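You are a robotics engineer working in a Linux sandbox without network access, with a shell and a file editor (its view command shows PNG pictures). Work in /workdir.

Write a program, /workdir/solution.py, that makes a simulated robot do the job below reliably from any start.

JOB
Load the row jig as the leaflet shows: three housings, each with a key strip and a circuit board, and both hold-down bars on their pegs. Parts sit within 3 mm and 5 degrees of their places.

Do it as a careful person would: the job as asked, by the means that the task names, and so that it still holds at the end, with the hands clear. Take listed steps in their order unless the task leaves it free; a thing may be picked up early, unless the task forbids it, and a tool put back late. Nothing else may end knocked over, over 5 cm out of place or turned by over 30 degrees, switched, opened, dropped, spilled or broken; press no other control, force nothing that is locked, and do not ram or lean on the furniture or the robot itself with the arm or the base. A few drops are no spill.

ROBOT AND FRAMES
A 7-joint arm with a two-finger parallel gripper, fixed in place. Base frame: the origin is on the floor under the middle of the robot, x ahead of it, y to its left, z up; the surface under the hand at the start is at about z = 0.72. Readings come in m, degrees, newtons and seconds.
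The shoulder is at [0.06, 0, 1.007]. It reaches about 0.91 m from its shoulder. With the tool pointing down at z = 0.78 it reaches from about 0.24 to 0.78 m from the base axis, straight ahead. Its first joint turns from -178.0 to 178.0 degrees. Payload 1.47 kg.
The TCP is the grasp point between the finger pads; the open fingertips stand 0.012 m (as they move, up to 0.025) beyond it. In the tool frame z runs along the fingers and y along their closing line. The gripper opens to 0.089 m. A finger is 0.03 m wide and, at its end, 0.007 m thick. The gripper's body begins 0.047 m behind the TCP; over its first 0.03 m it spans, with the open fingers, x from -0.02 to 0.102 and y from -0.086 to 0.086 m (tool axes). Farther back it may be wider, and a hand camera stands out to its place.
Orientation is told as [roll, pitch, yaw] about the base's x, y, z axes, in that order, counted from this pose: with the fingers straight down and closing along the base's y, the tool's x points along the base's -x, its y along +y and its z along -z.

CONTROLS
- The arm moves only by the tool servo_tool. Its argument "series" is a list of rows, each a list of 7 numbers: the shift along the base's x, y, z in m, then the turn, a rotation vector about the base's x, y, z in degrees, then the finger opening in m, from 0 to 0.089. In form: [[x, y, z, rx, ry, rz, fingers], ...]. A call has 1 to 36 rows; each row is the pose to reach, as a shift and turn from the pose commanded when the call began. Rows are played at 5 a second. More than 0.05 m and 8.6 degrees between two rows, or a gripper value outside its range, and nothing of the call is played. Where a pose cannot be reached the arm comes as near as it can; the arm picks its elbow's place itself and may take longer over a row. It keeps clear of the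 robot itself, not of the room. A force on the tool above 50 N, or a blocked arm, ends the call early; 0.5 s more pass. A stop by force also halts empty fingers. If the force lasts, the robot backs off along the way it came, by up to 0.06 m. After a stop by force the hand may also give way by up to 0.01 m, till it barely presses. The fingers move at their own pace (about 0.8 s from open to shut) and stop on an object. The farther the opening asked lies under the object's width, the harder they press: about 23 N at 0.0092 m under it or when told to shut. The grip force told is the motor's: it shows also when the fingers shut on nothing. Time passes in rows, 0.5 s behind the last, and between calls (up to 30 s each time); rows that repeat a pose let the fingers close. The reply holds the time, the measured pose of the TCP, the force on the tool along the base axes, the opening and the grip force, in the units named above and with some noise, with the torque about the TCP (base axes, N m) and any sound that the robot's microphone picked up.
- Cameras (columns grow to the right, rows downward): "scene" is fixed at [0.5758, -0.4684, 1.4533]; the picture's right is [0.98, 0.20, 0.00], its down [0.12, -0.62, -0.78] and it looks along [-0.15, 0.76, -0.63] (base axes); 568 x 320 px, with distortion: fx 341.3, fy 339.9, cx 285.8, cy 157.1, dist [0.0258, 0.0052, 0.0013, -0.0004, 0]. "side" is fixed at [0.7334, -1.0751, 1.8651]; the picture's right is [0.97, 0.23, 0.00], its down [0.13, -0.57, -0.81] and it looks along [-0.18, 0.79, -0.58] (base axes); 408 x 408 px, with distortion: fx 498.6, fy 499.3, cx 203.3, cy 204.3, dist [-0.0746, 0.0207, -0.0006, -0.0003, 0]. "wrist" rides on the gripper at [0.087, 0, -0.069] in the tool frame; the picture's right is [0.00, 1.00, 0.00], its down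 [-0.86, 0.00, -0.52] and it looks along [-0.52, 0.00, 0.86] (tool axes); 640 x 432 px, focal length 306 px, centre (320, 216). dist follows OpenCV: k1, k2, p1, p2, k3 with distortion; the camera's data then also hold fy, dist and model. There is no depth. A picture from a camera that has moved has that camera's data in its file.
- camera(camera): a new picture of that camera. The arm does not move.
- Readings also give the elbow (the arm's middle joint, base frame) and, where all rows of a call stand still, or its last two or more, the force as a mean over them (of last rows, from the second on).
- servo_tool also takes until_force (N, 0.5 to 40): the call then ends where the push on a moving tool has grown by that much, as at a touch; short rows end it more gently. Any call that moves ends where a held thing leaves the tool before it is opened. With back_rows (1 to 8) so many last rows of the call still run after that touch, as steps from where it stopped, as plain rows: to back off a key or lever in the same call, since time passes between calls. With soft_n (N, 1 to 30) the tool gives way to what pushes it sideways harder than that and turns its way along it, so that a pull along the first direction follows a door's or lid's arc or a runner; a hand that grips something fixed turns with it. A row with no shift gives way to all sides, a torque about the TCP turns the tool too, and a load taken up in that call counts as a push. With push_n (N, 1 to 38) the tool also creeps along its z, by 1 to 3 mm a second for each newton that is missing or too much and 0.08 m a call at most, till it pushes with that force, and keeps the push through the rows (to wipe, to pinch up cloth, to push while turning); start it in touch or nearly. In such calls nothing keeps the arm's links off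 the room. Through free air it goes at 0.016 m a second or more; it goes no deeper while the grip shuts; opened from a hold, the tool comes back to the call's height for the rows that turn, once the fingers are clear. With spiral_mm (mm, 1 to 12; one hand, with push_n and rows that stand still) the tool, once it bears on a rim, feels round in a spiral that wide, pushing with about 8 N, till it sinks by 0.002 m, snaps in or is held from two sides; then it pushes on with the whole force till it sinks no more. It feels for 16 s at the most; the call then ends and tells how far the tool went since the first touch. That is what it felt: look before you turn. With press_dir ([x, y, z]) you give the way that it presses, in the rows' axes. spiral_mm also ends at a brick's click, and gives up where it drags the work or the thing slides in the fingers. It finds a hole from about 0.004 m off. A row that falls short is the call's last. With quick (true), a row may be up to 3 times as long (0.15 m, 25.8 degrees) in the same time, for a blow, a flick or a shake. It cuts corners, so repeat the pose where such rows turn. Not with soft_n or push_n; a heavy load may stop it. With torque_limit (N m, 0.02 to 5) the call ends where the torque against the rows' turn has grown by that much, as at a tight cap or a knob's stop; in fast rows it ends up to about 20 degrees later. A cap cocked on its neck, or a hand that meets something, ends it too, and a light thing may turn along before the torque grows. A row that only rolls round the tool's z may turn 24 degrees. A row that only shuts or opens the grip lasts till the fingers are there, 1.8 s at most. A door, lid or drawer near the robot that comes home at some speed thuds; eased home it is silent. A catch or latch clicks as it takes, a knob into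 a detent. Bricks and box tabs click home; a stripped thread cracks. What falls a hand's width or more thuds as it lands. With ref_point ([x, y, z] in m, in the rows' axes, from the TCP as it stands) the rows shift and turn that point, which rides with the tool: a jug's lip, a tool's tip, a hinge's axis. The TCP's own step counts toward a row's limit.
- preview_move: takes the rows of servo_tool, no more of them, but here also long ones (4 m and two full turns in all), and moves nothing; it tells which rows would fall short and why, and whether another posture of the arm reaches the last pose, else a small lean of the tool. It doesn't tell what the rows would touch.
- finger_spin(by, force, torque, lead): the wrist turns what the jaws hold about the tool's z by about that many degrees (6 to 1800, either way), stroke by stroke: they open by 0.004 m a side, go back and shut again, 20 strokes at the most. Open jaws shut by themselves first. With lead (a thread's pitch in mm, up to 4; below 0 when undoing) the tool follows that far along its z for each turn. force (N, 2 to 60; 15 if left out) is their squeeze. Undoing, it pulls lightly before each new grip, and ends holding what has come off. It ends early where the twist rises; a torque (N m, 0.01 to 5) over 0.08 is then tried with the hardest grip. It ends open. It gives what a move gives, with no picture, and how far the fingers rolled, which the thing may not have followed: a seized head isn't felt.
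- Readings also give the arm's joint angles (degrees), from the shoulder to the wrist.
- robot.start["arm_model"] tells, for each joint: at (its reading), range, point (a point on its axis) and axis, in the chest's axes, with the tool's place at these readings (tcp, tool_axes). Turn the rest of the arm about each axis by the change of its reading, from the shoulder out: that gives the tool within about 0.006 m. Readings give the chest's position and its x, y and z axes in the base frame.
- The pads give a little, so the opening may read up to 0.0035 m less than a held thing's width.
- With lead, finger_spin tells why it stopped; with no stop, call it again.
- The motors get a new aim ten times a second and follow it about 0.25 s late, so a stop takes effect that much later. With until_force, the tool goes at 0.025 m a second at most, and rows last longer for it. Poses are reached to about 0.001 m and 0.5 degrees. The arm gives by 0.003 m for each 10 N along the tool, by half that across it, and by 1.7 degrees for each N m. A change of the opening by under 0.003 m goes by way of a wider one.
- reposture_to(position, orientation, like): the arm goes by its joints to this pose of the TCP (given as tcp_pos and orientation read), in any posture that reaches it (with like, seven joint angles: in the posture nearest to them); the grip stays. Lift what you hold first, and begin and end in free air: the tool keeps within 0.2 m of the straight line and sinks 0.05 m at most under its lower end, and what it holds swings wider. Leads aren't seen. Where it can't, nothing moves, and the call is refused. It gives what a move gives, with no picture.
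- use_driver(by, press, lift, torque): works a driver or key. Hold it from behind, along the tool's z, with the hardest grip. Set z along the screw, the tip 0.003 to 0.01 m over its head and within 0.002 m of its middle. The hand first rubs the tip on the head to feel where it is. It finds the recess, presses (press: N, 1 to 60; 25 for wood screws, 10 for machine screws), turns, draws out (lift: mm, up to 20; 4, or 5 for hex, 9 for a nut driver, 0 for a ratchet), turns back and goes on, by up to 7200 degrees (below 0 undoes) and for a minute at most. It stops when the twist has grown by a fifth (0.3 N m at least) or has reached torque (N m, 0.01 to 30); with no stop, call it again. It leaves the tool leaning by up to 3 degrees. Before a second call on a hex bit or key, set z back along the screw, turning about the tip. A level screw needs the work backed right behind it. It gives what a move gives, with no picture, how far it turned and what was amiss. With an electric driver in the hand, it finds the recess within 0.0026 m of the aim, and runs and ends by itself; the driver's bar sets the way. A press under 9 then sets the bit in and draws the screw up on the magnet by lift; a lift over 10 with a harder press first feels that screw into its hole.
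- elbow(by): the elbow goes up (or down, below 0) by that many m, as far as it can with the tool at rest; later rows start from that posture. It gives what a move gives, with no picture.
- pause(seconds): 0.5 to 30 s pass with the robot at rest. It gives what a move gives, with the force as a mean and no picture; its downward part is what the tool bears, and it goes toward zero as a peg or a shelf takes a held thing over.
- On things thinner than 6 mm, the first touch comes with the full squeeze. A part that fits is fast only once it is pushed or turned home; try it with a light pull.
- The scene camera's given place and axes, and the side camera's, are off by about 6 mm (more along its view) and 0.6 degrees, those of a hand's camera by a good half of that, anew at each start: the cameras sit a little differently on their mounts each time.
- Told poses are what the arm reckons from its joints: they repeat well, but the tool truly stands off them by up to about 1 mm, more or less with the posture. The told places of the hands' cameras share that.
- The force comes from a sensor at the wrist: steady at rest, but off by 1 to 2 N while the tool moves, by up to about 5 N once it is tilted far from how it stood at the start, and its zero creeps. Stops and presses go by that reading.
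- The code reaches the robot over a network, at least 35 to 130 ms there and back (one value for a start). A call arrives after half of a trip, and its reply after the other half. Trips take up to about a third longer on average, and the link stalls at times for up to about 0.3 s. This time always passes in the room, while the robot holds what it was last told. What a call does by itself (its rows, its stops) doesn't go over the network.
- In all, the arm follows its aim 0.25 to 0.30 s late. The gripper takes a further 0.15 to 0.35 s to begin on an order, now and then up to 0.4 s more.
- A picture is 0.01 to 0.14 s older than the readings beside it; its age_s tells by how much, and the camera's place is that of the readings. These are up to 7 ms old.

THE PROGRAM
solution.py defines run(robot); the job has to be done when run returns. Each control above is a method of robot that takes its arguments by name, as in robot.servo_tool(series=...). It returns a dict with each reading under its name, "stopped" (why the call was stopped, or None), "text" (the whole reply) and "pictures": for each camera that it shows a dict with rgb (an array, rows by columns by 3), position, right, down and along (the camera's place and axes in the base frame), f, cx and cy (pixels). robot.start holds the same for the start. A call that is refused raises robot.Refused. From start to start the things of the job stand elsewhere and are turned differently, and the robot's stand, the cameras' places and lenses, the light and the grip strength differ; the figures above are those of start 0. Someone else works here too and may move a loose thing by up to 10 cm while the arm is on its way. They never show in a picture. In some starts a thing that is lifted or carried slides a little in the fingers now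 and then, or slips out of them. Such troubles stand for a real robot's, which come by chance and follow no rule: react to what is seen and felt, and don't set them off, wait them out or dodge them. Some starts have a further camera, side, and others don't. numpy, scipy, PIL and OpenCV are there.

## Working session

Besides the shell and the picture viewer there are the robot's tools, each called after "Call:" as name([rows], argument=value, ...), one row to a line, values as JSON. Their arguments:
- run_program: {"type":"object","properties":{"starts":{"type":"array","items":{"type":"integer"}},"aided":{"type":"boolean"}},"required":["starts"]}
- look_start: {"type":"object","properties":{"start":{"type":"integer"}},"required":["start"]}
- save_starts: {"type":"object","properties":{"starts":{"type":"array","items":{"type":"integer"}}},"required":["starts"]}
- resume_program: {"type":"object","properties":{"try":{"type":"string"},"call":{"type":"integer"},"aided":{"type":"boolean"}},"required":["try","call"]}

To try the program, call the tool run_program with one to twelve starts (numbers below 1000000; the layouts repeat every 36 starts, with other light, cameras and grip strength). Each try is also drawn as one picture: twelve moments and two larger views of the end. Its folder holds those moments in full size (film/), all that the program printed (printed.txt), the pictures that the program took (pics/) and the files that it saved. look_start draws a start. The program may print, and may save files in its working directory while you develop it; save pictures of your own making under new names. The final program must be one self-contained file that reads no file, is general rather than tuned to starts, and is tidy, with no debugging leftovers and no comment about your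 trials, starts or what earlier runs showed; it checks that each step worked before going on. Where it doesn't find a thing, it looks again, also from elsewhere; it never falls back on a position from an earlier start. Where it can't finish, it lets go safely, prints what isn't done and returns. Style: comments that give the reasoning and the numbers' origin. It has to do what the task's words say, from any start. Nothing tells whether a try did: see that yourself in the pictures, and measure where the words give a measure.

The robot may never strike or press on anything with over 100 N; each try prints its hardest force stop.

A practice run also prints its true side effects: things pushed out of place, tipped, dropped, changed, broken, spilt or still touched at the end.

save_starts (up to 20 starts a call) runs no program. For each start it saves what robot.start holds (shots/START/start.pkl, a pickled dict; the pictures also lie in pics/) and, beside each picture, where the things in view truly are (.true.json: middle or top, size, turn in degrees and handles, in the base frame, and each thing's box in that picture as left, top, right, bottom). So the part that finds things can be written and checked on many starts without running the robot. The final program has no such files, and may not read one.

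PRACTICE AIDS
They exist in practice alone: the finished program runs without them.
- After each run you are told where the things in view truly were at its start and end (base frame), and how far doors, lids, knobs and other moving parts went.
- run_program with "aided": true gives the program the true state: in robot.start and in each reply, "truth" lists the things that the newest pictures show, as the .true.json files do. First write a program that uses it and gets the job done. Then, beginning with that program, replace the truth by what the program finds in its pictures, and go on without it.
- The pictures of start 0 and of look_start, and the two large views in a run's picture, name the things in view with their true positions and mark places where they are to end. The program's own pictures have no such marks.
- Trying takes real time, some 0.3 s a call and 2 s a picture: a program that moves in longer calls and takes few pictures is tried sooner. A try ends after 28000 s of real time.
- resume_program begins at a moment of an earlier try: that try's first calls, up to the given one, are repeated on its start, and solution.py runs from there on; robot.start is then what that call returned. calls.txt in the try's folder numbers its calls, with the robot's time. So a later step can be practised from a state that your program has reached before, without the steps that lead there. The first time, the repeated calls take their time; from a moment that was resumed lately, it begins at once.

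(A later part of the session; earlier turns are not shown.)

```bash
cd /workdir/dev; cat job.py | head -420
```

```text
# ---------------------------------------------------------------- the parts and their places

# A way to take a part, in its frame and in mm: where the fingertips go, the heading of the tool's x,
# the width between the pads, the gap a side on the way down, by how much the tips may end too high,
# and how much this grip is disliked.
Grip = namedtuple('Grip', 'x y z yaw width gap spare cost')

# lies: the usual height of its origin when loose; half: half its length and width; alike: looks the same when turned
# by 180 degrees; sure, good: scores from which a fit is believed, and is not bettered by trying on;
# entry: from how high above its place it can first touch the jig.
Kind = namedtuple('Kind', 'name shape grips lies half alike sure good entry')

JIG = jig_shape()
HOUSING = Kind('housing', housing_shape(),
               # Beyond 55 mm from the middle the fingers would meet the nest's guides.
               [Grip(x, 0, 3, 0, 69.5, 6, 8, abs(x) / 30) for x in (0, -25, 25, -50, 50)],
               lies=0, half=(0.125, 0.034), alike=False, sure=0.55, good=0.7, entry=0.022)
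STRIP = Kind('key strip', strip_shape(),
             [Grip(x, 0, 1.5, 0, 16, 4.5, 4.5, abs(x) / 30) for x in (0, -15, 15, -30, 30, -45, 45, -58, 58)],
             lies=0.011, half=(0.0656, 0.008), alike=True, sure=0.6, good=0.8, entry=0.004)
BOARD = Kind('circuit board', board_shape(),
             # By its edges; by the connectors only where the fingers have no room beside it.
             [Grip(x, 0, -7, 0, 59, 4, 3, abs(x) / 10) for x in (0, -12, 12, -25, 25)]
             + [Grip(49.5, -4, 1, np.pi / 2, 7, 5, 2.5, 6)],
             lies=0.017, half=(0.0735, 0.029), alike=False, sure=0.45, good=0.7, entry=0.008)
BAR = Kind('hold-down bar', bar_shape(), [Grip(0, 0, 11.5, 0, 18, 11, 8, 0)],
           lies=0, half=(0.143, 0.008), alike=True, sure=0.7, good=0.8, entry=0.027)
KINDS = [HOUSING, STRIP, BOARD, BAR]

# A part's place: in the frame of the jig, or of the housing in the seat `base`.
Seat = namedtuple('Seat', 'name kind base offset')


def leaflet():
    """The places in the leaflet's order: housings, strips, boards, bars."""
    rows = {'front': -88, 'middle': 0, 'back': 88}
    seats = [Seat(f'{row} housing', HOUSING, None, mm(0, y, 10.2)) for row, y in rows.items()]
    seats += [Seat(f'{row} key strip', STRIP, f'{row} housing', mm(0, 21.2, 3.5)) for row in rows]
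    seats += [Seat(f'{row} circuit board', BOARD, f'{row} housing', mm(0, 1.4, 16)) for row in rows]
    return seats + [Seat(f'{side} hold-down bar', BAR, None, mm(x, -0.8, 31.2) @ flat(0, 0, 0, np.pi / 2))
                    for side, x in (('left', -93.5), ('right', 93.5))]


class Part:
    """A part as last seen. It is in `doubt` once something may have moved it."""

    def __init__(self, kind, T):
        self.kind, self.pose = kind, T
        self.seat = None
        self.doubt = False

    def face(self, T):
        """Counts a part that looks the same both ways as pointing the way of T."""
        if self.kind.alike and self.pose[:3, 0] @ T[:3, 0] < 0:
            self.pose = self.pose @ flat(0, 0, 0, np.pi)

    def is_at(self, T):
        """Whether a part of this kind at T would have to be this very one."""
        D = inv(self.pose) @ T
        return abs(D[0, 3]) < 1.5 * self.kind.half[0] and abs(D[1, 3]) < 7 * MM and abs(D[2, 3]) < 10 * MM

    def corners(self):
        return np.array([(*(np.array(self.kind.half) * signs), 0) for signs in product((-1, 1), repeat=2)])


def hand(grip, flip, pitch, roll):
    """The tool's pose in the part's frame. A leaning hand is raised so that its lowest corner keeps the depth."""
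    rise = 15 * abs(np.sin(pitch)) + grip.width / 2 * abs(np.sin(roll))
    return (mm(grip.x, grip.y, grip.z + rise) @ flat(0, 0, 0, grip.yaw + flip * np.pi) @ pose(turn=(roll, 0, 0))
            @ pose(turn=(0, pitch, 0)) @ flat(0, 0, tip_length(grip.width * MM), np.pi) @ DOWN)


class Mishap(Exception):
    """A step did not work; the part has to be looked for and taken anew."""


# ---------------------------------------------------------------- the job

# How a part may lie after a fall, and how it may sit in the fingers without and with a slide.
FALLEN = np.array([8 * MM, 8 * MM, 10 * MM, 14 * DEG, 10 * DEG, 5 * DEG])
FIRM = np.array([0.4 * MM, 0.7 * MM, 0.4 * MM, 0.7 * DEG, 0.5 * DEG, 0.7 * DEG])
SLID = np.array([6 * MM, 1 * MM, 5 * MM, 2 * DEG, 6 * DEG, 1 * DEG])
# The arm's own error from one posture to another is up to 1 mm.
KNOWN = np.array([0.6 * MM, 0.6 * MM, 0.4 * MM, 0.1 * DEG, 0.1 * DEG, 0.15 * DEG])


class Job:
    def __init__(self, robot):
        self.robot = robot
        self.arm = Arm(robot)
        self.seats = leaflet()
        self.jig = None
        self.parts = []
        self.homes = []         # (kind, pose) where parts lay at first: free places, once these are gone
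        self.failed = []        # tool poses of grips that did not work
        self.held = None        # the pose, in the tool frame, of the part in the fingers
        self.width = 0

    def things(self, but=()):
        return [(JIG, self.jig)] + [(p.kind.shape, p.pose) for p in self.parts if p not in but]

    def part_in(self, name):
        return next((p for p in self.parts if p.seat == name), None)

    def next_seat(self):
        return next((seat for seat in self.seats if not self.part_in(seat.name)), None)

    def place_of(self, seat):
        if seat.base is None:
            return self.jig @ seat.offset
        # A housing lies flat on the jig; only its play in the nest is taken from the pictures.
        T = inv(self.jig) @ self.part_in(seat.base).pose
        return self.jig @ flat(T[0, 3], T[1, 3], 10.2 * MM, yaw_of(T)) @ seat.offset

    def sits(self, part, seat):
        """The job allows 3 mm and 5 degrees; the rest is kept for the error of measuring.
        Tilt is judged by the corners' heights, since the roll of a narrow part is hard to see."""
        place = self.place_of(seat)
        part.face(place)
        miss = inv(place) @ part.pose
        return (np.hypot(*miss[:2, 3]) < 2.3 * MM and abs(yaw_of(miss)) < 3.5 * DEG and miss[2, 2] > 0
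                and apply(miss, part.corners())[:, 2].max() < 2 * MM and miss[2, 3] > -3 * MM)

    # ------------------------------------------------------------ looking

    def find_jig(self):
        """Finds the jig, and from four views of it the hand camera's mounting error and colour cast."""
        arm = self.arm
        guesses = [T for name, picture in self.robot.start['pictures'].items() if name != 'wrist'
                   for _, T in search(JIG, [View(picture)], flat(0.2, 0, BENCH), (0.6, 0.8),
                                      np.arange(0, 90, 3) * DEG, 6 * MM, 1)]
        # Failing these, the hand camera goes round the bench within the arm's reach.
        guesses += [flat(0, 0, BENCH, a * DEG) @ flat(0.5, 0, 0) for a in (0, 25, -25, 50, -50, 75, -75)]
        for guess in guesses:
            if not arm.travel(eye_pose(guess[:3, 3], azimuth(guess), 0.34, 12 * DEG)):
                continue
            views = [arm.look()]
            T = search(JIG, views, flat(*guess[:3, 3]), (0.15, 0.15), np.arange(0, 180, 2) * DEG, 3 * MM, 1)[0][1]
            best = max((fit(JIG, T @ flat(0, 0, 0, k * np.pi / 2), views, LOOSE, FAR) for k in range(4)),
                       key=lambda f: f.score)
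            if best.score < 0.55:
                continue
            T = flat(*best.pose[:2, 3], BENCH, yaw_of(best.pose))
            for turn, height, slant in ((0, 0.23, 31), (90, 0.26, 8), (180, 0.23, 31)):
                arm.travel(eye_pose(T[:3, 3], yaw_of(T) + turn * DEG, height, slant * DEG))
                views.append(arm.look())
            best = fit(JIG, T, views, LYING, ((12, ROUGH),) + FAR, mount=True)
            if best.score > 0.65:
                self.jig = best.pose
                arm.fix = inv(views[0].told) @ views[0].camera
                plate = apply(self.jig, np.array(list(product(range(-50, 51, 10), range(-50, 101, 10), [10]))) * MM)
                arm.gain = 170 / np.median(sample(views[0].rgb, views[0].project(plate)[None])[0], 0)
                return True
        return False

    def look_at(self, T, height, shifts):
        """Pictures of a place from `height` above, the camera shifted by (along, across) the jig's rows."""
        u, v, _ = (inv(self.jig) @ T)[:3, 3]
        point = self.jig @ flat(u, min(v, 0.09), 0.015)      # no nearer to the leaflet behind the jig
        options = [[flat(*self.jig[:3, :2] @ shift) @ eye_pose(point[:3, 3], heading, height, slant * DEG)
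                    for shift in shifts]
                   for heading in (yaw_of(self.arm.tool), azimuth(point)) for slant in (10, 20, 0, 30, -15)]
        poses = min(options, key=lambda poses: sum(
            max(0, abs(stretch(P) - 0.65) - 0.3) + max(0, abs(roll_joint(P)) - 2.2) for P in poses))
        views = []
        for P in poses:
            self.arm.travel(P)
            views.append(self.arm.look())
        # Where the jig is in sight, it shows by how much the arm is off in this posture.
        seen = fit(JIG, self.jig, masked(views, self.things()[1:]), 2 * KNOWN, NEAR)
        if seen.score > 0.6 and seen.seen > 0.3 * len(views):
            for view in views:
                view.camera = self.jig @ inv(seen.pose) @ view.camera
        return views

    def look_round(self, T, height=0.22):
        """Three views from the corners of a triangle, which give heights and tilts too."""
        return self.look_at(T, height, np.array([(0.055, -0.03), (0, 0.05), (-0.055, -0.03)]))

    def scan(self, kind, views, centre, half_size, heights, count):
        """Replaces what is known of the loose parts of a kind in this region by what the views show."""
        region = flat(*centre[:2, 3], BENCH, yaw_of(self.jig))
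        self.parts = [p for p in self.parts if p.kind is not kind or p.seat
                      or (np.abs((inv(region) @ p.pose)[:2, 3]) > half_size).any()]
        yaws = np.arange(0, 360 if kind is BOARD else 180, 2) * DEG
        rough = sorted((hit for z in heights
                        for hit in search(kind.shape, views, raised(region, z), half_size, yaws, 2 * MM, count)),
                       key=lambda hit: -hit[0])
        views = masked(views, self.things(but=[p for p in self.parts if p.doubt or p.kind is kind]))
        fits = []
        for score, T in rough:
            if score < 0.2 or any(f.score >= kind.good and Part(kind, f.pose).is_at(T) for f in fits):
                continue
            ways = [T, T @ flat(0, 0, 0, np.pi)] if kind is HOUSING else [T]
            best = max((refit(kind.shape, way, views, LOOSE, kind.good, 1) for way in ways), key=lambda f: f.score)
            if best.score < kind.good and score > 0.3:
                best = max([best] + [refit(kind.shape, way, views, FALLEN, kind.good, 6) for way in ways],
                           key=lambda f: f.score)
            fits.append(best)
        for f in sorted(fits, key=lambda f: -f.score):
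            if (f.score >= kind.sure and f.seen > 0.6 and tilt_of(f.pose) < 50 * DEG
                    and has_colour(kind.shape, f.pose, views)
                    and not any(p.kind is kind and p.is_at(f.pose) for p in self.parts)):
                self.parts.append(Part(kind, f.pose))

    def sweep(self, kinds, thorough):
        """Looks along the whole bench, to both sides of the jig."""
        stations = np.arange(-0.42, 0.5, 0.18)
        if (inv(self.jig) @ self.arm.tool)[0, 3] > 0:
            stations = stations[::-1]
        views = [view for u in stations for view in self.look_at(
            self.jig @ flat(u, 0, 0), 0.32, np.array([(0, -0.05), (0, 0.05)] if thorough else [(0, 0)]))]
        for kind in kinds:
            heights = np.array([2, 14, 26, 38]) * MM if thorough else [kind.lies]
            self.scan(kind, views, self.jig, (0.64, 0.26), heights, 7)

    def recheck(self, part):
        """Measures a part where it should be; if it is not there, searches the surroundings."""
        views = self.look_round(part.pose)
        found = refit(part.kind.shape, part.pose, masked(views, self.things(but=[part])), LOOSE, part.kind.good, 3)
        if found.score >= part.kind.good:
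            part.pose, part.doubt = found.pose, False
        else:
            self.scan(part.kind, views, part.pose, (0.15, 0.15), np.array([2, 14, 26, 38]) * MM, 4)
        self.inspect(views, part.pose, 0.06)

    def nearest(self, kind, T):
        """The loose part of this kind that lies nearest to T, as just seen; None if there is none to be found."""
        swept = False
        while True:
            loose = [p for p in self.parts if p.kind is kind and not p.seat]
            part = min(loose, key=lambda p: apart(p.pose, T)[0], default=None)
            if part and part.doubt:
                self.recheck(part)
            elif part or swept:
                return part
            else:
                self.sweep([kind], thorough=True)
                swept = True

    def inspect(self, views, centre, radius):
        """Looks whether the seated parts within this radius still sit."""
        for seat in self.seats:
            part = self.part_in(seat.name)
            if not part or apart(part.pose, centre)[0] > radius or part.kind is STRIP and any(
                    p.kind is BOARD and apart(p.pose, part.pose)[0] < 0.05 for p in self.parts):
                continue        # a board hides the strip under it
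            if seat.base is None or self.part_in(seat.base):
                found = refit(part.kind.shape, part.pose, masked(views, self.things(but=[part])), LOOSE,
                              part.kind.good, 2)
                if found.seen < 0.4 * len(views):
                    continue
                if found.score >= part.kind.sure:
                    part.pose = found.pose
                    if self.sits(part, seat):
                        continue
            part.seat, part.doubt = None, True

    # ------------------------------------------------------------ taking

    def choose_grip(self, part, place):
        """The grip that has room and is within reach, both where the part lies and at its place."""
        relief = Relief(self.jig, self.things(but=[part]))
        route = [raised(P, 0.04) for P in self.route(part, place)]
        options = []
        for grip, flip, pitch, roll in product(part.kind.grips, (0, 1), (0, -10, -20, -30, 10, 20, 30), (0, -5, 5)):
            G = hand(grip, flip, pitch * DEG, roll * DEG)
            take, leave = part.pose @ G, place @ G
            shut, wide = grip.width * MM, (grip.width + 2 * grip.gap) * MM
            short = max(0, relief.depth(take, np.vstack([finger_points(shut), finger_points(wide), BODY])) + 0.5 * MM)
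            body = apply(inv(self.jig) @ take, BODY)
            cost = grip.cost + abs(pitch) / 8 + abs(roll) / 2 + 3 * short / (grip.spare * MM)
            cost += 20 * (short > grip.spare * MM) + 50 * (body[:, 2].min() < 0.042)
            cost += 40 * max(0, body[:, 1].max() - 0.2)                     # the leaflet
            cost += max(0, relief.depth(leave, finger_points(shut))) / (4 * MM)
            cost += max(0, G[:3, 3] @ G[:3, 0]) / 0.02                      # the camera belongs over the longer end
            # What cannot be brought all the way is set down and taken anew, so the taking counts most.
            for weight, poses in ((2, [take, raised(take, 0.05)]), (1, [leave] + [P @ G for P in route])):
                reach, twist = np.max([(stretch(T), abs(roll_joint(T))) for T in poses], 0)
                cost += weight * (150 * max(0, reach - 0.95) + 30 * (reach > 0.992))
                cost += weight * max(0, twist - 115 * DEG) / (20 * DEG)
            cost += sum(3 for T in self.failed if np.abs(T - take).max() < 0.02 and apart(T, take)[0] < 6 * MM)
            options.append((cost, grip, G, min(short, grip.spare * MM)))
        return min(options, key=lambda option: option[0])[1:]

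    def pick(self, part, place):
        arm, kind = self.arm, part.kind
        grip, G, short = self.choose_grip(part, place)
        wide = (grip.width + 2 * grip.gap) * MM

        def above(height):
            return part.pose @ flat(0, 0, height) @ G

        # The part may have been moved meanwhile, so it is measured once more from right above.
        arrived = arm.travel(raised(above(0.015), 0.04), wide)
        found = refit(kind.shape, part.pose, masked([arm.look()], self.things(but=[part])), LYING, kind.good, 2)
        part.doubt = True
        if found.score < kind.sure:
            raise Mishap('it is not where it was')
        part.pose = found.pose
        self.failed.append(above(0))
        clear = (grip.spare + 8) * MM
        if not (arrived and arm.move(above(clear), until_force=5)):
            raise Mishap('the hand does not get to it')
        arm.settle(above(clear), finger_points(wide), 1.2 * MM)
        arm.move(above(short), step=3 * MM, until_force=3)
        short = (inv(part.pose) @ arm.tool)[2, 3] - G[2, 3]
        if short > (grip.spare + 0.5) * MM:
            raise Mishap('the fingers meet something')
        # 12 mm under the width gives the full grip force.
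        arm.fingers((grip.width - 12) * MM)
        if abs(arm.opening - grip.width * MM) > 3.5 * MM:
            arm.fingers(wide)
            raise Mishap('the fingers did not close on it')
        # Closing centres the part between the pads; along them it stays where it was seen.
        miss = (inv(arm.tool) @ above(0))[:3, 3] * (1, 0, 1)
        self.held, self.width = pose(miss) @ inv(G), arm.opening
        taken = arm.tool
        self.hold(part, raised(taken, 0.02), step=0.01)
        if not self.watch(part):
            self.hold(part, taken, until_force=3)
            self.let_go()
            raise Mishap('it does not sit right in the fingers')
        self.failed.pop()

    def hold(self, part, *targets, **options):
        """A move with a part in the fingers, which close further if it is gone."""
        arrived = self.arm.move(*targets, **options)
        self.check_hold(part)
        return arrived

    def check_hold(self, part):
        part.pose = self.arm.tool @ self.held
        if self.arm.opening < self.width - 3.5 * MM:
            self.held = None
            raise Mishap('it slipped out of the fingers')

    def watch(self, part):
        """Measures how the part sits in the fingers; gives the view, or None if it isn't made out."""
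        kind, view = part.kind, self.arm.look()
        self.check_hold(part)
        guess = view.tool @ self.held
        found = fit(kind.shape, guess, [view], FIRM, NEAR)
        slid = refit(kind.shape, guess, [view], SLID, kind.good, 0 if found.score >= kind.good else 16)
        if slid.score > found.score + 0.06:
            found = slid
        if found.score < kind.sure:
            return None
        self.held, part.pose = inv(view.tool) @ found.pose, found.pose
        return view

    def let_go(self):
        """Eases the grip first, or the pads would flick a light part round as they spring back.
        Opens by just 3 mm a side, since the fingers stand close to other things, and rises clear."""
        self.arm.fingers(self.width - 3 * MM)
        self.arm.fingers(self.width + 6 * MM)
        self.held = None
        self.arm.move(raised(self.arm.tool, 0.035), step=0.015, hold=0)

    # ------------------------------------------------------------ carrying and placing

    def route(self, part, goal):
        """The corners of the part's way, at the bench's height. It first goes across to the goal's row
        and then along it, and so passes over no other row."""
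        start, end = inv(self.jig) @ part.pose, inv(self.jig) @ goal
        (u, v), (u_end, v_end) = start[:2, 3], end[:2, 3]
        corners = [(u, v, start)]
        far = abs(u - u_end) > 0.06
        u = np.clip(u, -0.33, 0.33) if far else u
        if apart(start, end)[1] > 30 * DEG:
            # A wide turn is made level with the jig's middle, away from the leaflet and the robot.
            corners += [(u, 0, start), (u, 0, end)]
        if far:
            row = v_end - 0.02 * (part.kind is STRIP)       # a strip that slips should land inside its housing
            corners += [(u, row, end), (u_end, row, end)]
        return [self.jig @ pose((x, y, 0), turn_of(like)) for x, y, like in corners + [(u_end, v_end, end)]]

    def carry(self, part, goal):
        """Brings the part over the goal, just high enough, so that nothing comes to harm if it slips."""
        corners = self.route(part, goal)
        way = [corners[0] @ inv(self.held)]
        for P in corners[1:]:
            T = P @ inv(self.held)
            if apart(way[-1], T)[1] > 30 * DEG:     # the turn is made about the part's middle
                middle = halfway(way[-1], T)
                way.append(flat(*(P - middle @ self.held)[:3, 3]) @ middle)
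            way.append(T)
        relief = Relief(self.jig, self.things(but=[part]), margin=3)
        points = np.vstack([apply(self.held, faces(part.kind.shape.boxes, 5 * MM)), finger_points(self.width), BODY])
        needed = max(relief.depth(T, points) for A, B in zip(way, way[1:]) for T in leg(A, B, 4 * MM))
        # The parts' rest, which isn't in the relief, is 15 mm high; 8 mm allow for a slide in the fingers.
        height = max(needed + 8 * MM, 0.027, goal[2, 3] - self.jig[2, 3] + part.kind.entry)
        way = [raised(T, height) for T in way]
        if not self.hold(part, *way, step=0.03):
            raise Mishap('the way is blocked')

    def release_pose(self, part, place):
        """Where the part is to be let go. The fingers that hold a strip or a board stand over the housing's
        rim; it is brought down until they almost touch, and falls level for the last centimetre or so."""
        depth = Relief(self.jig, self.things(but=[part])).depth(place @ inv(self.held), finger_points(self.width))
        return raised(place, depth + 2 * MM if depth > 3 * MM else 0)

    def seen_place(self, seat, view):
        """The seat's place as this one picture has it. Where the part is measured in the same picture,
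        the errors of arm and camera cancel."""
        base = self.part_in(seat.base) if seat.base else None
        known = self.place_of(seat) @ inv(seat.offset)
        others = [(p.kind.shape, p.pose) for p in self.parts if p is not base]
        seen = fit(base.kind.shape if base else JIG, known, masked([view], others), KNOWN * (2, 2, 1, 1, 1, 2), NEAR)
        return (seen.pose if seen.score > 0.5 else known) @ seat.offset

    def put(self, part, seat):
        """Lines the carried part up over its place and lowers it. Tells whether it got there."""
        arm, kind = self.arm, part.kind
        descents = 0
        for _ in range(12):
            view = self.watch(part)
            if not view:
```

```bash
cd /workdir/dev; sed -n 420,560p job.py; cat arm.py
```

```text
            if not view:
                return False
            place = self.seen_place(seat, view)
            goal = self.release_pose(part, place)
            hangs = goal[2, 3] > place[2, 3]
            down, corners = goal @ inv(self.held), apply(self.held, part.corners())
            if tilt_of(down @ DOWN) > 40 * DEG:
                return False
            miss = apply(view.tool, corners) - apply(down, corners)
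            aside, high = np.linalg.norm(miss[:, :2], axis=1).max(), miss[:, 2]
            # A strip's keys have 0.6 mm of play. What is 10 mm into guides or onto pegs finds the rest of its way.
            if (descents and aside < (0.6 * descents if hangs else 2) * MM
                    and high.max() < max(2.5 * MM, kind.entry - 10 * MM)):
                return True
            if aside < 1 * MM and np.abs(high - kind.entry).max() < 2.5 * MM:
                if descents == 3:
                    return False
                descents += 1
                if self.hold(part, raised(down, 0 if hangs else -1 * MM), step=3 * MM, until_force=4) and hangs:
                    arm.settle(down, corners, 0.35 * MM)
            else:
                if high.min() < kind.entry - 3 * MM:
                    self.hold(part, raised(arm.tool, kind.entry - high.min()), step=0.01, hold=0)
                self.hold(part, raised(down, kind.entry), step=0.01, until_force=5)
                arm.settle(raised(down, kind.entry), corners, 0.6 * MM)
        return False

    def rub_home(self, part, seat):
        """A strip whose keys have caught on the rims of their holes lies too close to the wall to be gripped.
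        Dragged sideways it would only roll; rubbed lengthwise with the shut fingers, it yields to the least
        sideways push. So it is first brought level and then over the holes."""
        arm, place = self.arm, self.place_of(seat)
        G = min((hand(Grip(*[0] * 8), flip, 0, 0) for flip in (0, 1)), key=lambda G: abs(roll_joint(place @ G)))
        _, y, z = apply(inv(place) @ part.pose, (0, 0, 8.7 * MM))
        room = (-5.5 * MM, 2.5 * MM)        # for the fingers' 14 mm between the display's frame and the wall
        top = place @ flat(0, np.clip(y - 1 * MM, *room), z) @ G
        if not arm.travel(raised(top, 0.02), 0):
            raise Mishap('the hand does not get to it')
        arm.settle(raised(top, 0.02), finger_points(0), 0.7 * MM)
        arm.move(raised(top, -3 * MM), step=2 * MM, until_force=2)
        for _ in range(6):
            arm.move(arm.tool, hold=4, push_n=4)
            view = arm.look()
            found = refit(STRIP.shape, part.pose, [view], FALLEN, 0.9, 12)
            _, y, z = (inv(place) @ arm.tool @ inv(G))[:3, 3]
            if found.score < STRIP.sure or z > 0.019:
                break
            part.pose = found.pose
            miss = inv(self.seen_place(seat, view)) @ part.pose
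            if miss[2, 3] < 1.5 * MM:
                break
            roll = turn_of(miss)[0]
            push = np.sign(roll) * 2.5 * MM if abs(roll) > 6 * DEG else -miss[1, 3] - np.sign(miss[1, 3]) * 1 * MM
            # The bosses, 10.9 mm high, leave the fingers 5 mm to either side.
            stroke = (12 if z > 12.2 * MM else 3) * MM
            arm.move(*[place @ flat(x, np.clip(y + share * push, *room), z) @ G
                       for x, share in ((stroke, 0.3), (-stroke, 0.9), (0, 1))], step=3 * MM)
        arm.move(raised(arm.tool, 0.035), step=0.015, hold=0)

    def lay_aside(self, part):
        """Sets the part down on a free place where one of its kind lay, to be taken anew."""
        homes = [T for kind, T in self.homes if kind is part.kind]
        relief = Relief(self.jig, self.things(but=[part]), margin=5)
        points = faces(part.kind.shape.boxes, 5 * MM)
        home = min(homes, key=lambda T: 20 * max(0, relief.depth(T, points)) + apart(T, part.pose)[0]
                   + 10 * max(0, stretch(T @ inv(self.held)) - 0.97), default=part.pose)
        if part.pose[:3, 0] @ home[:3, 0] < 0:
            home = home @ flat(0, 0, 0, np.pi)
        self.carry(part, home)
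        self.hold(part, home @ inv(self.held), step=4 * MM, until_force=3)
        self.let_go()

    # ------------------------------------------------------------ the whole

    def bring(self, part, seat):
        place = self.place_of(seat)
        miss = apply(inv(place) @ part.pose, part.corners()) - part.corners()
        if part.kind is STRIP and (np.abs(miss) < (0.012, 0.009, 0.012)).all():
            return self.rub_home(part, seat)
        self.pick(part, place)
        self.carry(part, self.release_pose(part, place))
        if self.put(part, seat):
            self.let_go()
            part.pose = place
        else:
            self.lay_aside(part)

    def fill(self, seat, near):
        """One attempt at a seat, with the loose part that lies nearest to `near`. A part counts as seated only
        once new pictures show it there. Gives where the part was left, or None if there is none."""
        part = self.nearest(seat.kind, near)
        if part is None or self.next_seat() is not seat:
            return part and part.pose
        if self.sits(part, seat):
            part.seat = seat.name
            return part.pose
        try:
            self.bring(part, seat)
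        except Mishap as mishap:
            print(f'{seat.name}: {mishap}')
            self.set_down()
        part.doubt = True
        return part.pose

    def set_down(self):
        """Lowers whatever is still in the fingers until it bears, and lets go."""
        if self.held is not None:
            self.arm.move(raised(self.arm.tool, BENCH - (self.arm.tool @ self.held)[2, 3]), step=4 * MM, until_force=3)
            self.let_go()

    def load(self):
        """Fills the seats in order, looking over the jig after each of the leaflet's steps."""
        self.sweep([HOUSING, STRIP, BOARD, BAR], thorough=False)
        self.homes = [(p.kind, p.pose) for p in self.parts]
        attempts = {seat.name: [] for seat in self.seats}
        while seat := self.next_seat():
            left_at = attempts[seat.name]
            left_at.append(self.fill(seat, left_at[-1] if left_at else self.place_of(seat)))
            if self.part_in(seat.name):
                if all(self.part_in(s.name) for s in self.seats if s.kind is seat.kind):
                    self.inspect(self.look_round(self.jig, 0.25), self.jig, 0.2)
            elif left_at[-1] is None or len(left_at) > 15:
                break


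def run(robot):
    job = Job(robot)
    try:
        if job.find_jig():
            job.load()
        else:
            print('The jig was not found.')
    except robot.Refused as refusal:
        print(f'The robot refused a move: {refusal}')
    job.set_down()
    job.arm.move(raised(job.arm.tool, max(0, ABOVE_ALL + 0.08 - job.arm.tool[2, 3])))
    missing = [seat.name for seat in job.seats if not job.part_in(seat.name)]
    print(f'Not in place: {", ".join(missing)}.' if missing else 'The jig is loaded.')


# ---------------------------------------------------------------- the arm

OPEN = 0.089
SHOULDER = np.array([0.06, 0, 1.007])
ABOVE_ALL = BENCH + 0.12        # the TCP's height at which the fingers pass over a bar on top of the pegs


def azimuth(T):
    return np.arctan2(T[1, 3] - SHOULDER[1], T[0, 3] - SHOULDER[0])


def stretch(T):
    """How far the wrist is from the shoulder, as a share of the straight arm's 0.649 m.
    By the arm's model the wrist lies 0.247 m behind the TCP and 0.076 m beside the tool's axis."""
    flange = T[:3, 3] - 0.247 * T[:3, 2] - SHOULDER
    along = flange @ T[:3, 2]
    return np.hypot(along, np.linalg.norm(flange - along * T[:3, 2]) - 0.076) / 0.649


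def roll_joint(T):
    """The last joint's angle for a tool that points down, with the elbow upright."""
    return wrap(azimuth(T) - yaw_of(T))


def raised(T, by):
    return flat(0, 0, by) @ T


def leg(A, B, step):
    """Poses along the straight way from A to B, at most `step` and 8 degrees apart."""
    shift, turn = B[:3, 3] - A[:3, 3], turn_of(B @ inv(A))
    count = int(max(np.linalg.norm(shift) / step, np.linalg.norm(turn) / (8 * DEG))) + 1
    return [pose(A[:3, 3] + share * shift, share * turn) @ pose(turn=turn_of(A))
            for share in np.arange(1, count + 1) / count]


def halfway(A, B):
    """The middle between two tool poses, turning the way on which the last joint stays in its range."""
    turn = wrap(azimuth(B) - azimuth(A)) - (roll_joint(B) - roll_joint(A))
    return pose((A[:3, 3] + B[:3, 3]) / 2, (0, 0, turn / 2)) @ pose(turn=turn_of(A))


def eye_pose(point, heading, height, slant):
    """The tool pose at which the camera sees the point from `height` away, leaning by `slant`
    toward `heading`. The tool's x points that way too; at a slant of 31 degrees the tool is upright."""
    camera = (flat(*point, heading) @ pose(turn=(0, slant, 0)) @ flat(0, 0, height, -np.pi / 2)
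              @ pose(turn=(np.pi, 0, 0)))
    return camera @ inv(MOUNT)


class Arm:
    """Moves the tool to poses in the base frame, and keeps the newest readings."""

    def __init__(self, robot):
        self.robot = robot
        self.grip = OPEN
        self.fix, self.gain = np.eye(4), np.ones(3)
        self.note(robot.start)

    def note(self, reply):
        self.tool = pose(reply['tcp_pos'], Rotation.from_euler('xyz', reply['orientation'], True).as_rotvec()) @ DOWN
        self.opening = reply['opening']
        self.joints = np.array(reply['joint angles'])
        self.stopped = reply['stopped']

    def move(self, *targets, grip=None, step=0.04, hold=2, **options):
        """Goes along straight legs, `step` a row, and tells whether it got there.
        Rows count from the measured pose, so a lag of the joints behind their aim cancels."""
        self.grip = self.grip if grip is None else float(np.clip(grip, 0, OPEN))
        path = [self.tool]
        for target in targets:
            path += leg(path[-1], target, step)
        while len(path) > 1:
            start, part, path = path[0], path[1:34], path[33:]
            part += [part[-1]] * (hold if len(path) < 2 else 0)
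            rows = [[*(T[:3, 3] - start[:3, 3]), *(turn_of(T @ inv(start)) / DEG), self.grip] for T in part]
            self.note(self.robot.servo_tool(series=np.array(rows).tolist(), **options))
            if self.stopped:
                return False
        return apart(self.tool, targets[-1])[0] < 5 * MM

    def settle(self, T, points, within):
        """Nudges the tool until these points of it are within so much, sideways, of where T has them.
        Each move misses by a few tenths of a millimetre of its own, so only a share of the miss is made up."""
        for _ in range(10):
            if np.linalg.norm((apply(self.tool, points) - apply(T, points))[:, :2], axis=1).max() < within:
                break
            miss = inv(self.tool) @ T
            self.move(self.tool @ pose(0.7 * miss[:3, 3], 0.7 * turn_of(miss)))

    def fingers(self, opening):
        self.move(self.tool, grip=opening, hold=0)

    def swing(self, T):
        """Goes through free air by the joints, into the posture with the elbow upright."""
        like = [azimuth(T) / DEG, 0, 0, 110, 0, 70, roll_joint(T) / DEG]
        orientation = Rotation.from_matrix((T @ inv(DOWN))[:3, :3]).as_euler('xyz', True)
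        self.note(self.robot.reposture_to(position=T[:3, 3].tolist(), orientation=orientation.tolist(),
                                          like=np.array(like).tolist()))
        self.note(self.robot.pause(seconds=0.5))

    def travel(self, T, grip=OPEN):
        """Takes the empty hand up, across above everything on the bench, and down to T."""
        start, end = (raised(P, max(0, ABOVE_ALL - P[2, 3])) for P in (self.tool, T))
        if start[2, 3] > self.tool[2, 3] + 0.02:
            self.move(start, hold=0)
        if abs(self.joints[2]) > 30:        # the elbow has wandered off to one side
            self.note(self.robot.elbow(by=0.2))
        if self.move(halfway(start, end), end, T, grip=grip):
            return True
        # The arm has wound itself up on the way. A swing may sink by 0.05 m, so it is made that much higher.
        self.move(raised(self.tool, max(0, ABOVE_ALL + 0.05 - self.tool[2, 3])), hold=0)
        try:
            self.swing(raised(end, max(0, ABOVE_ALL + 0.05 - end[2, 3])))
        except self.robot.Refused:
            return False
        return self.move(T)

    def look(self):
        return View(self.robot.camera(camera='wrist')['pictures']['wrist'], self.opening, self.fix, self.gain)
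```

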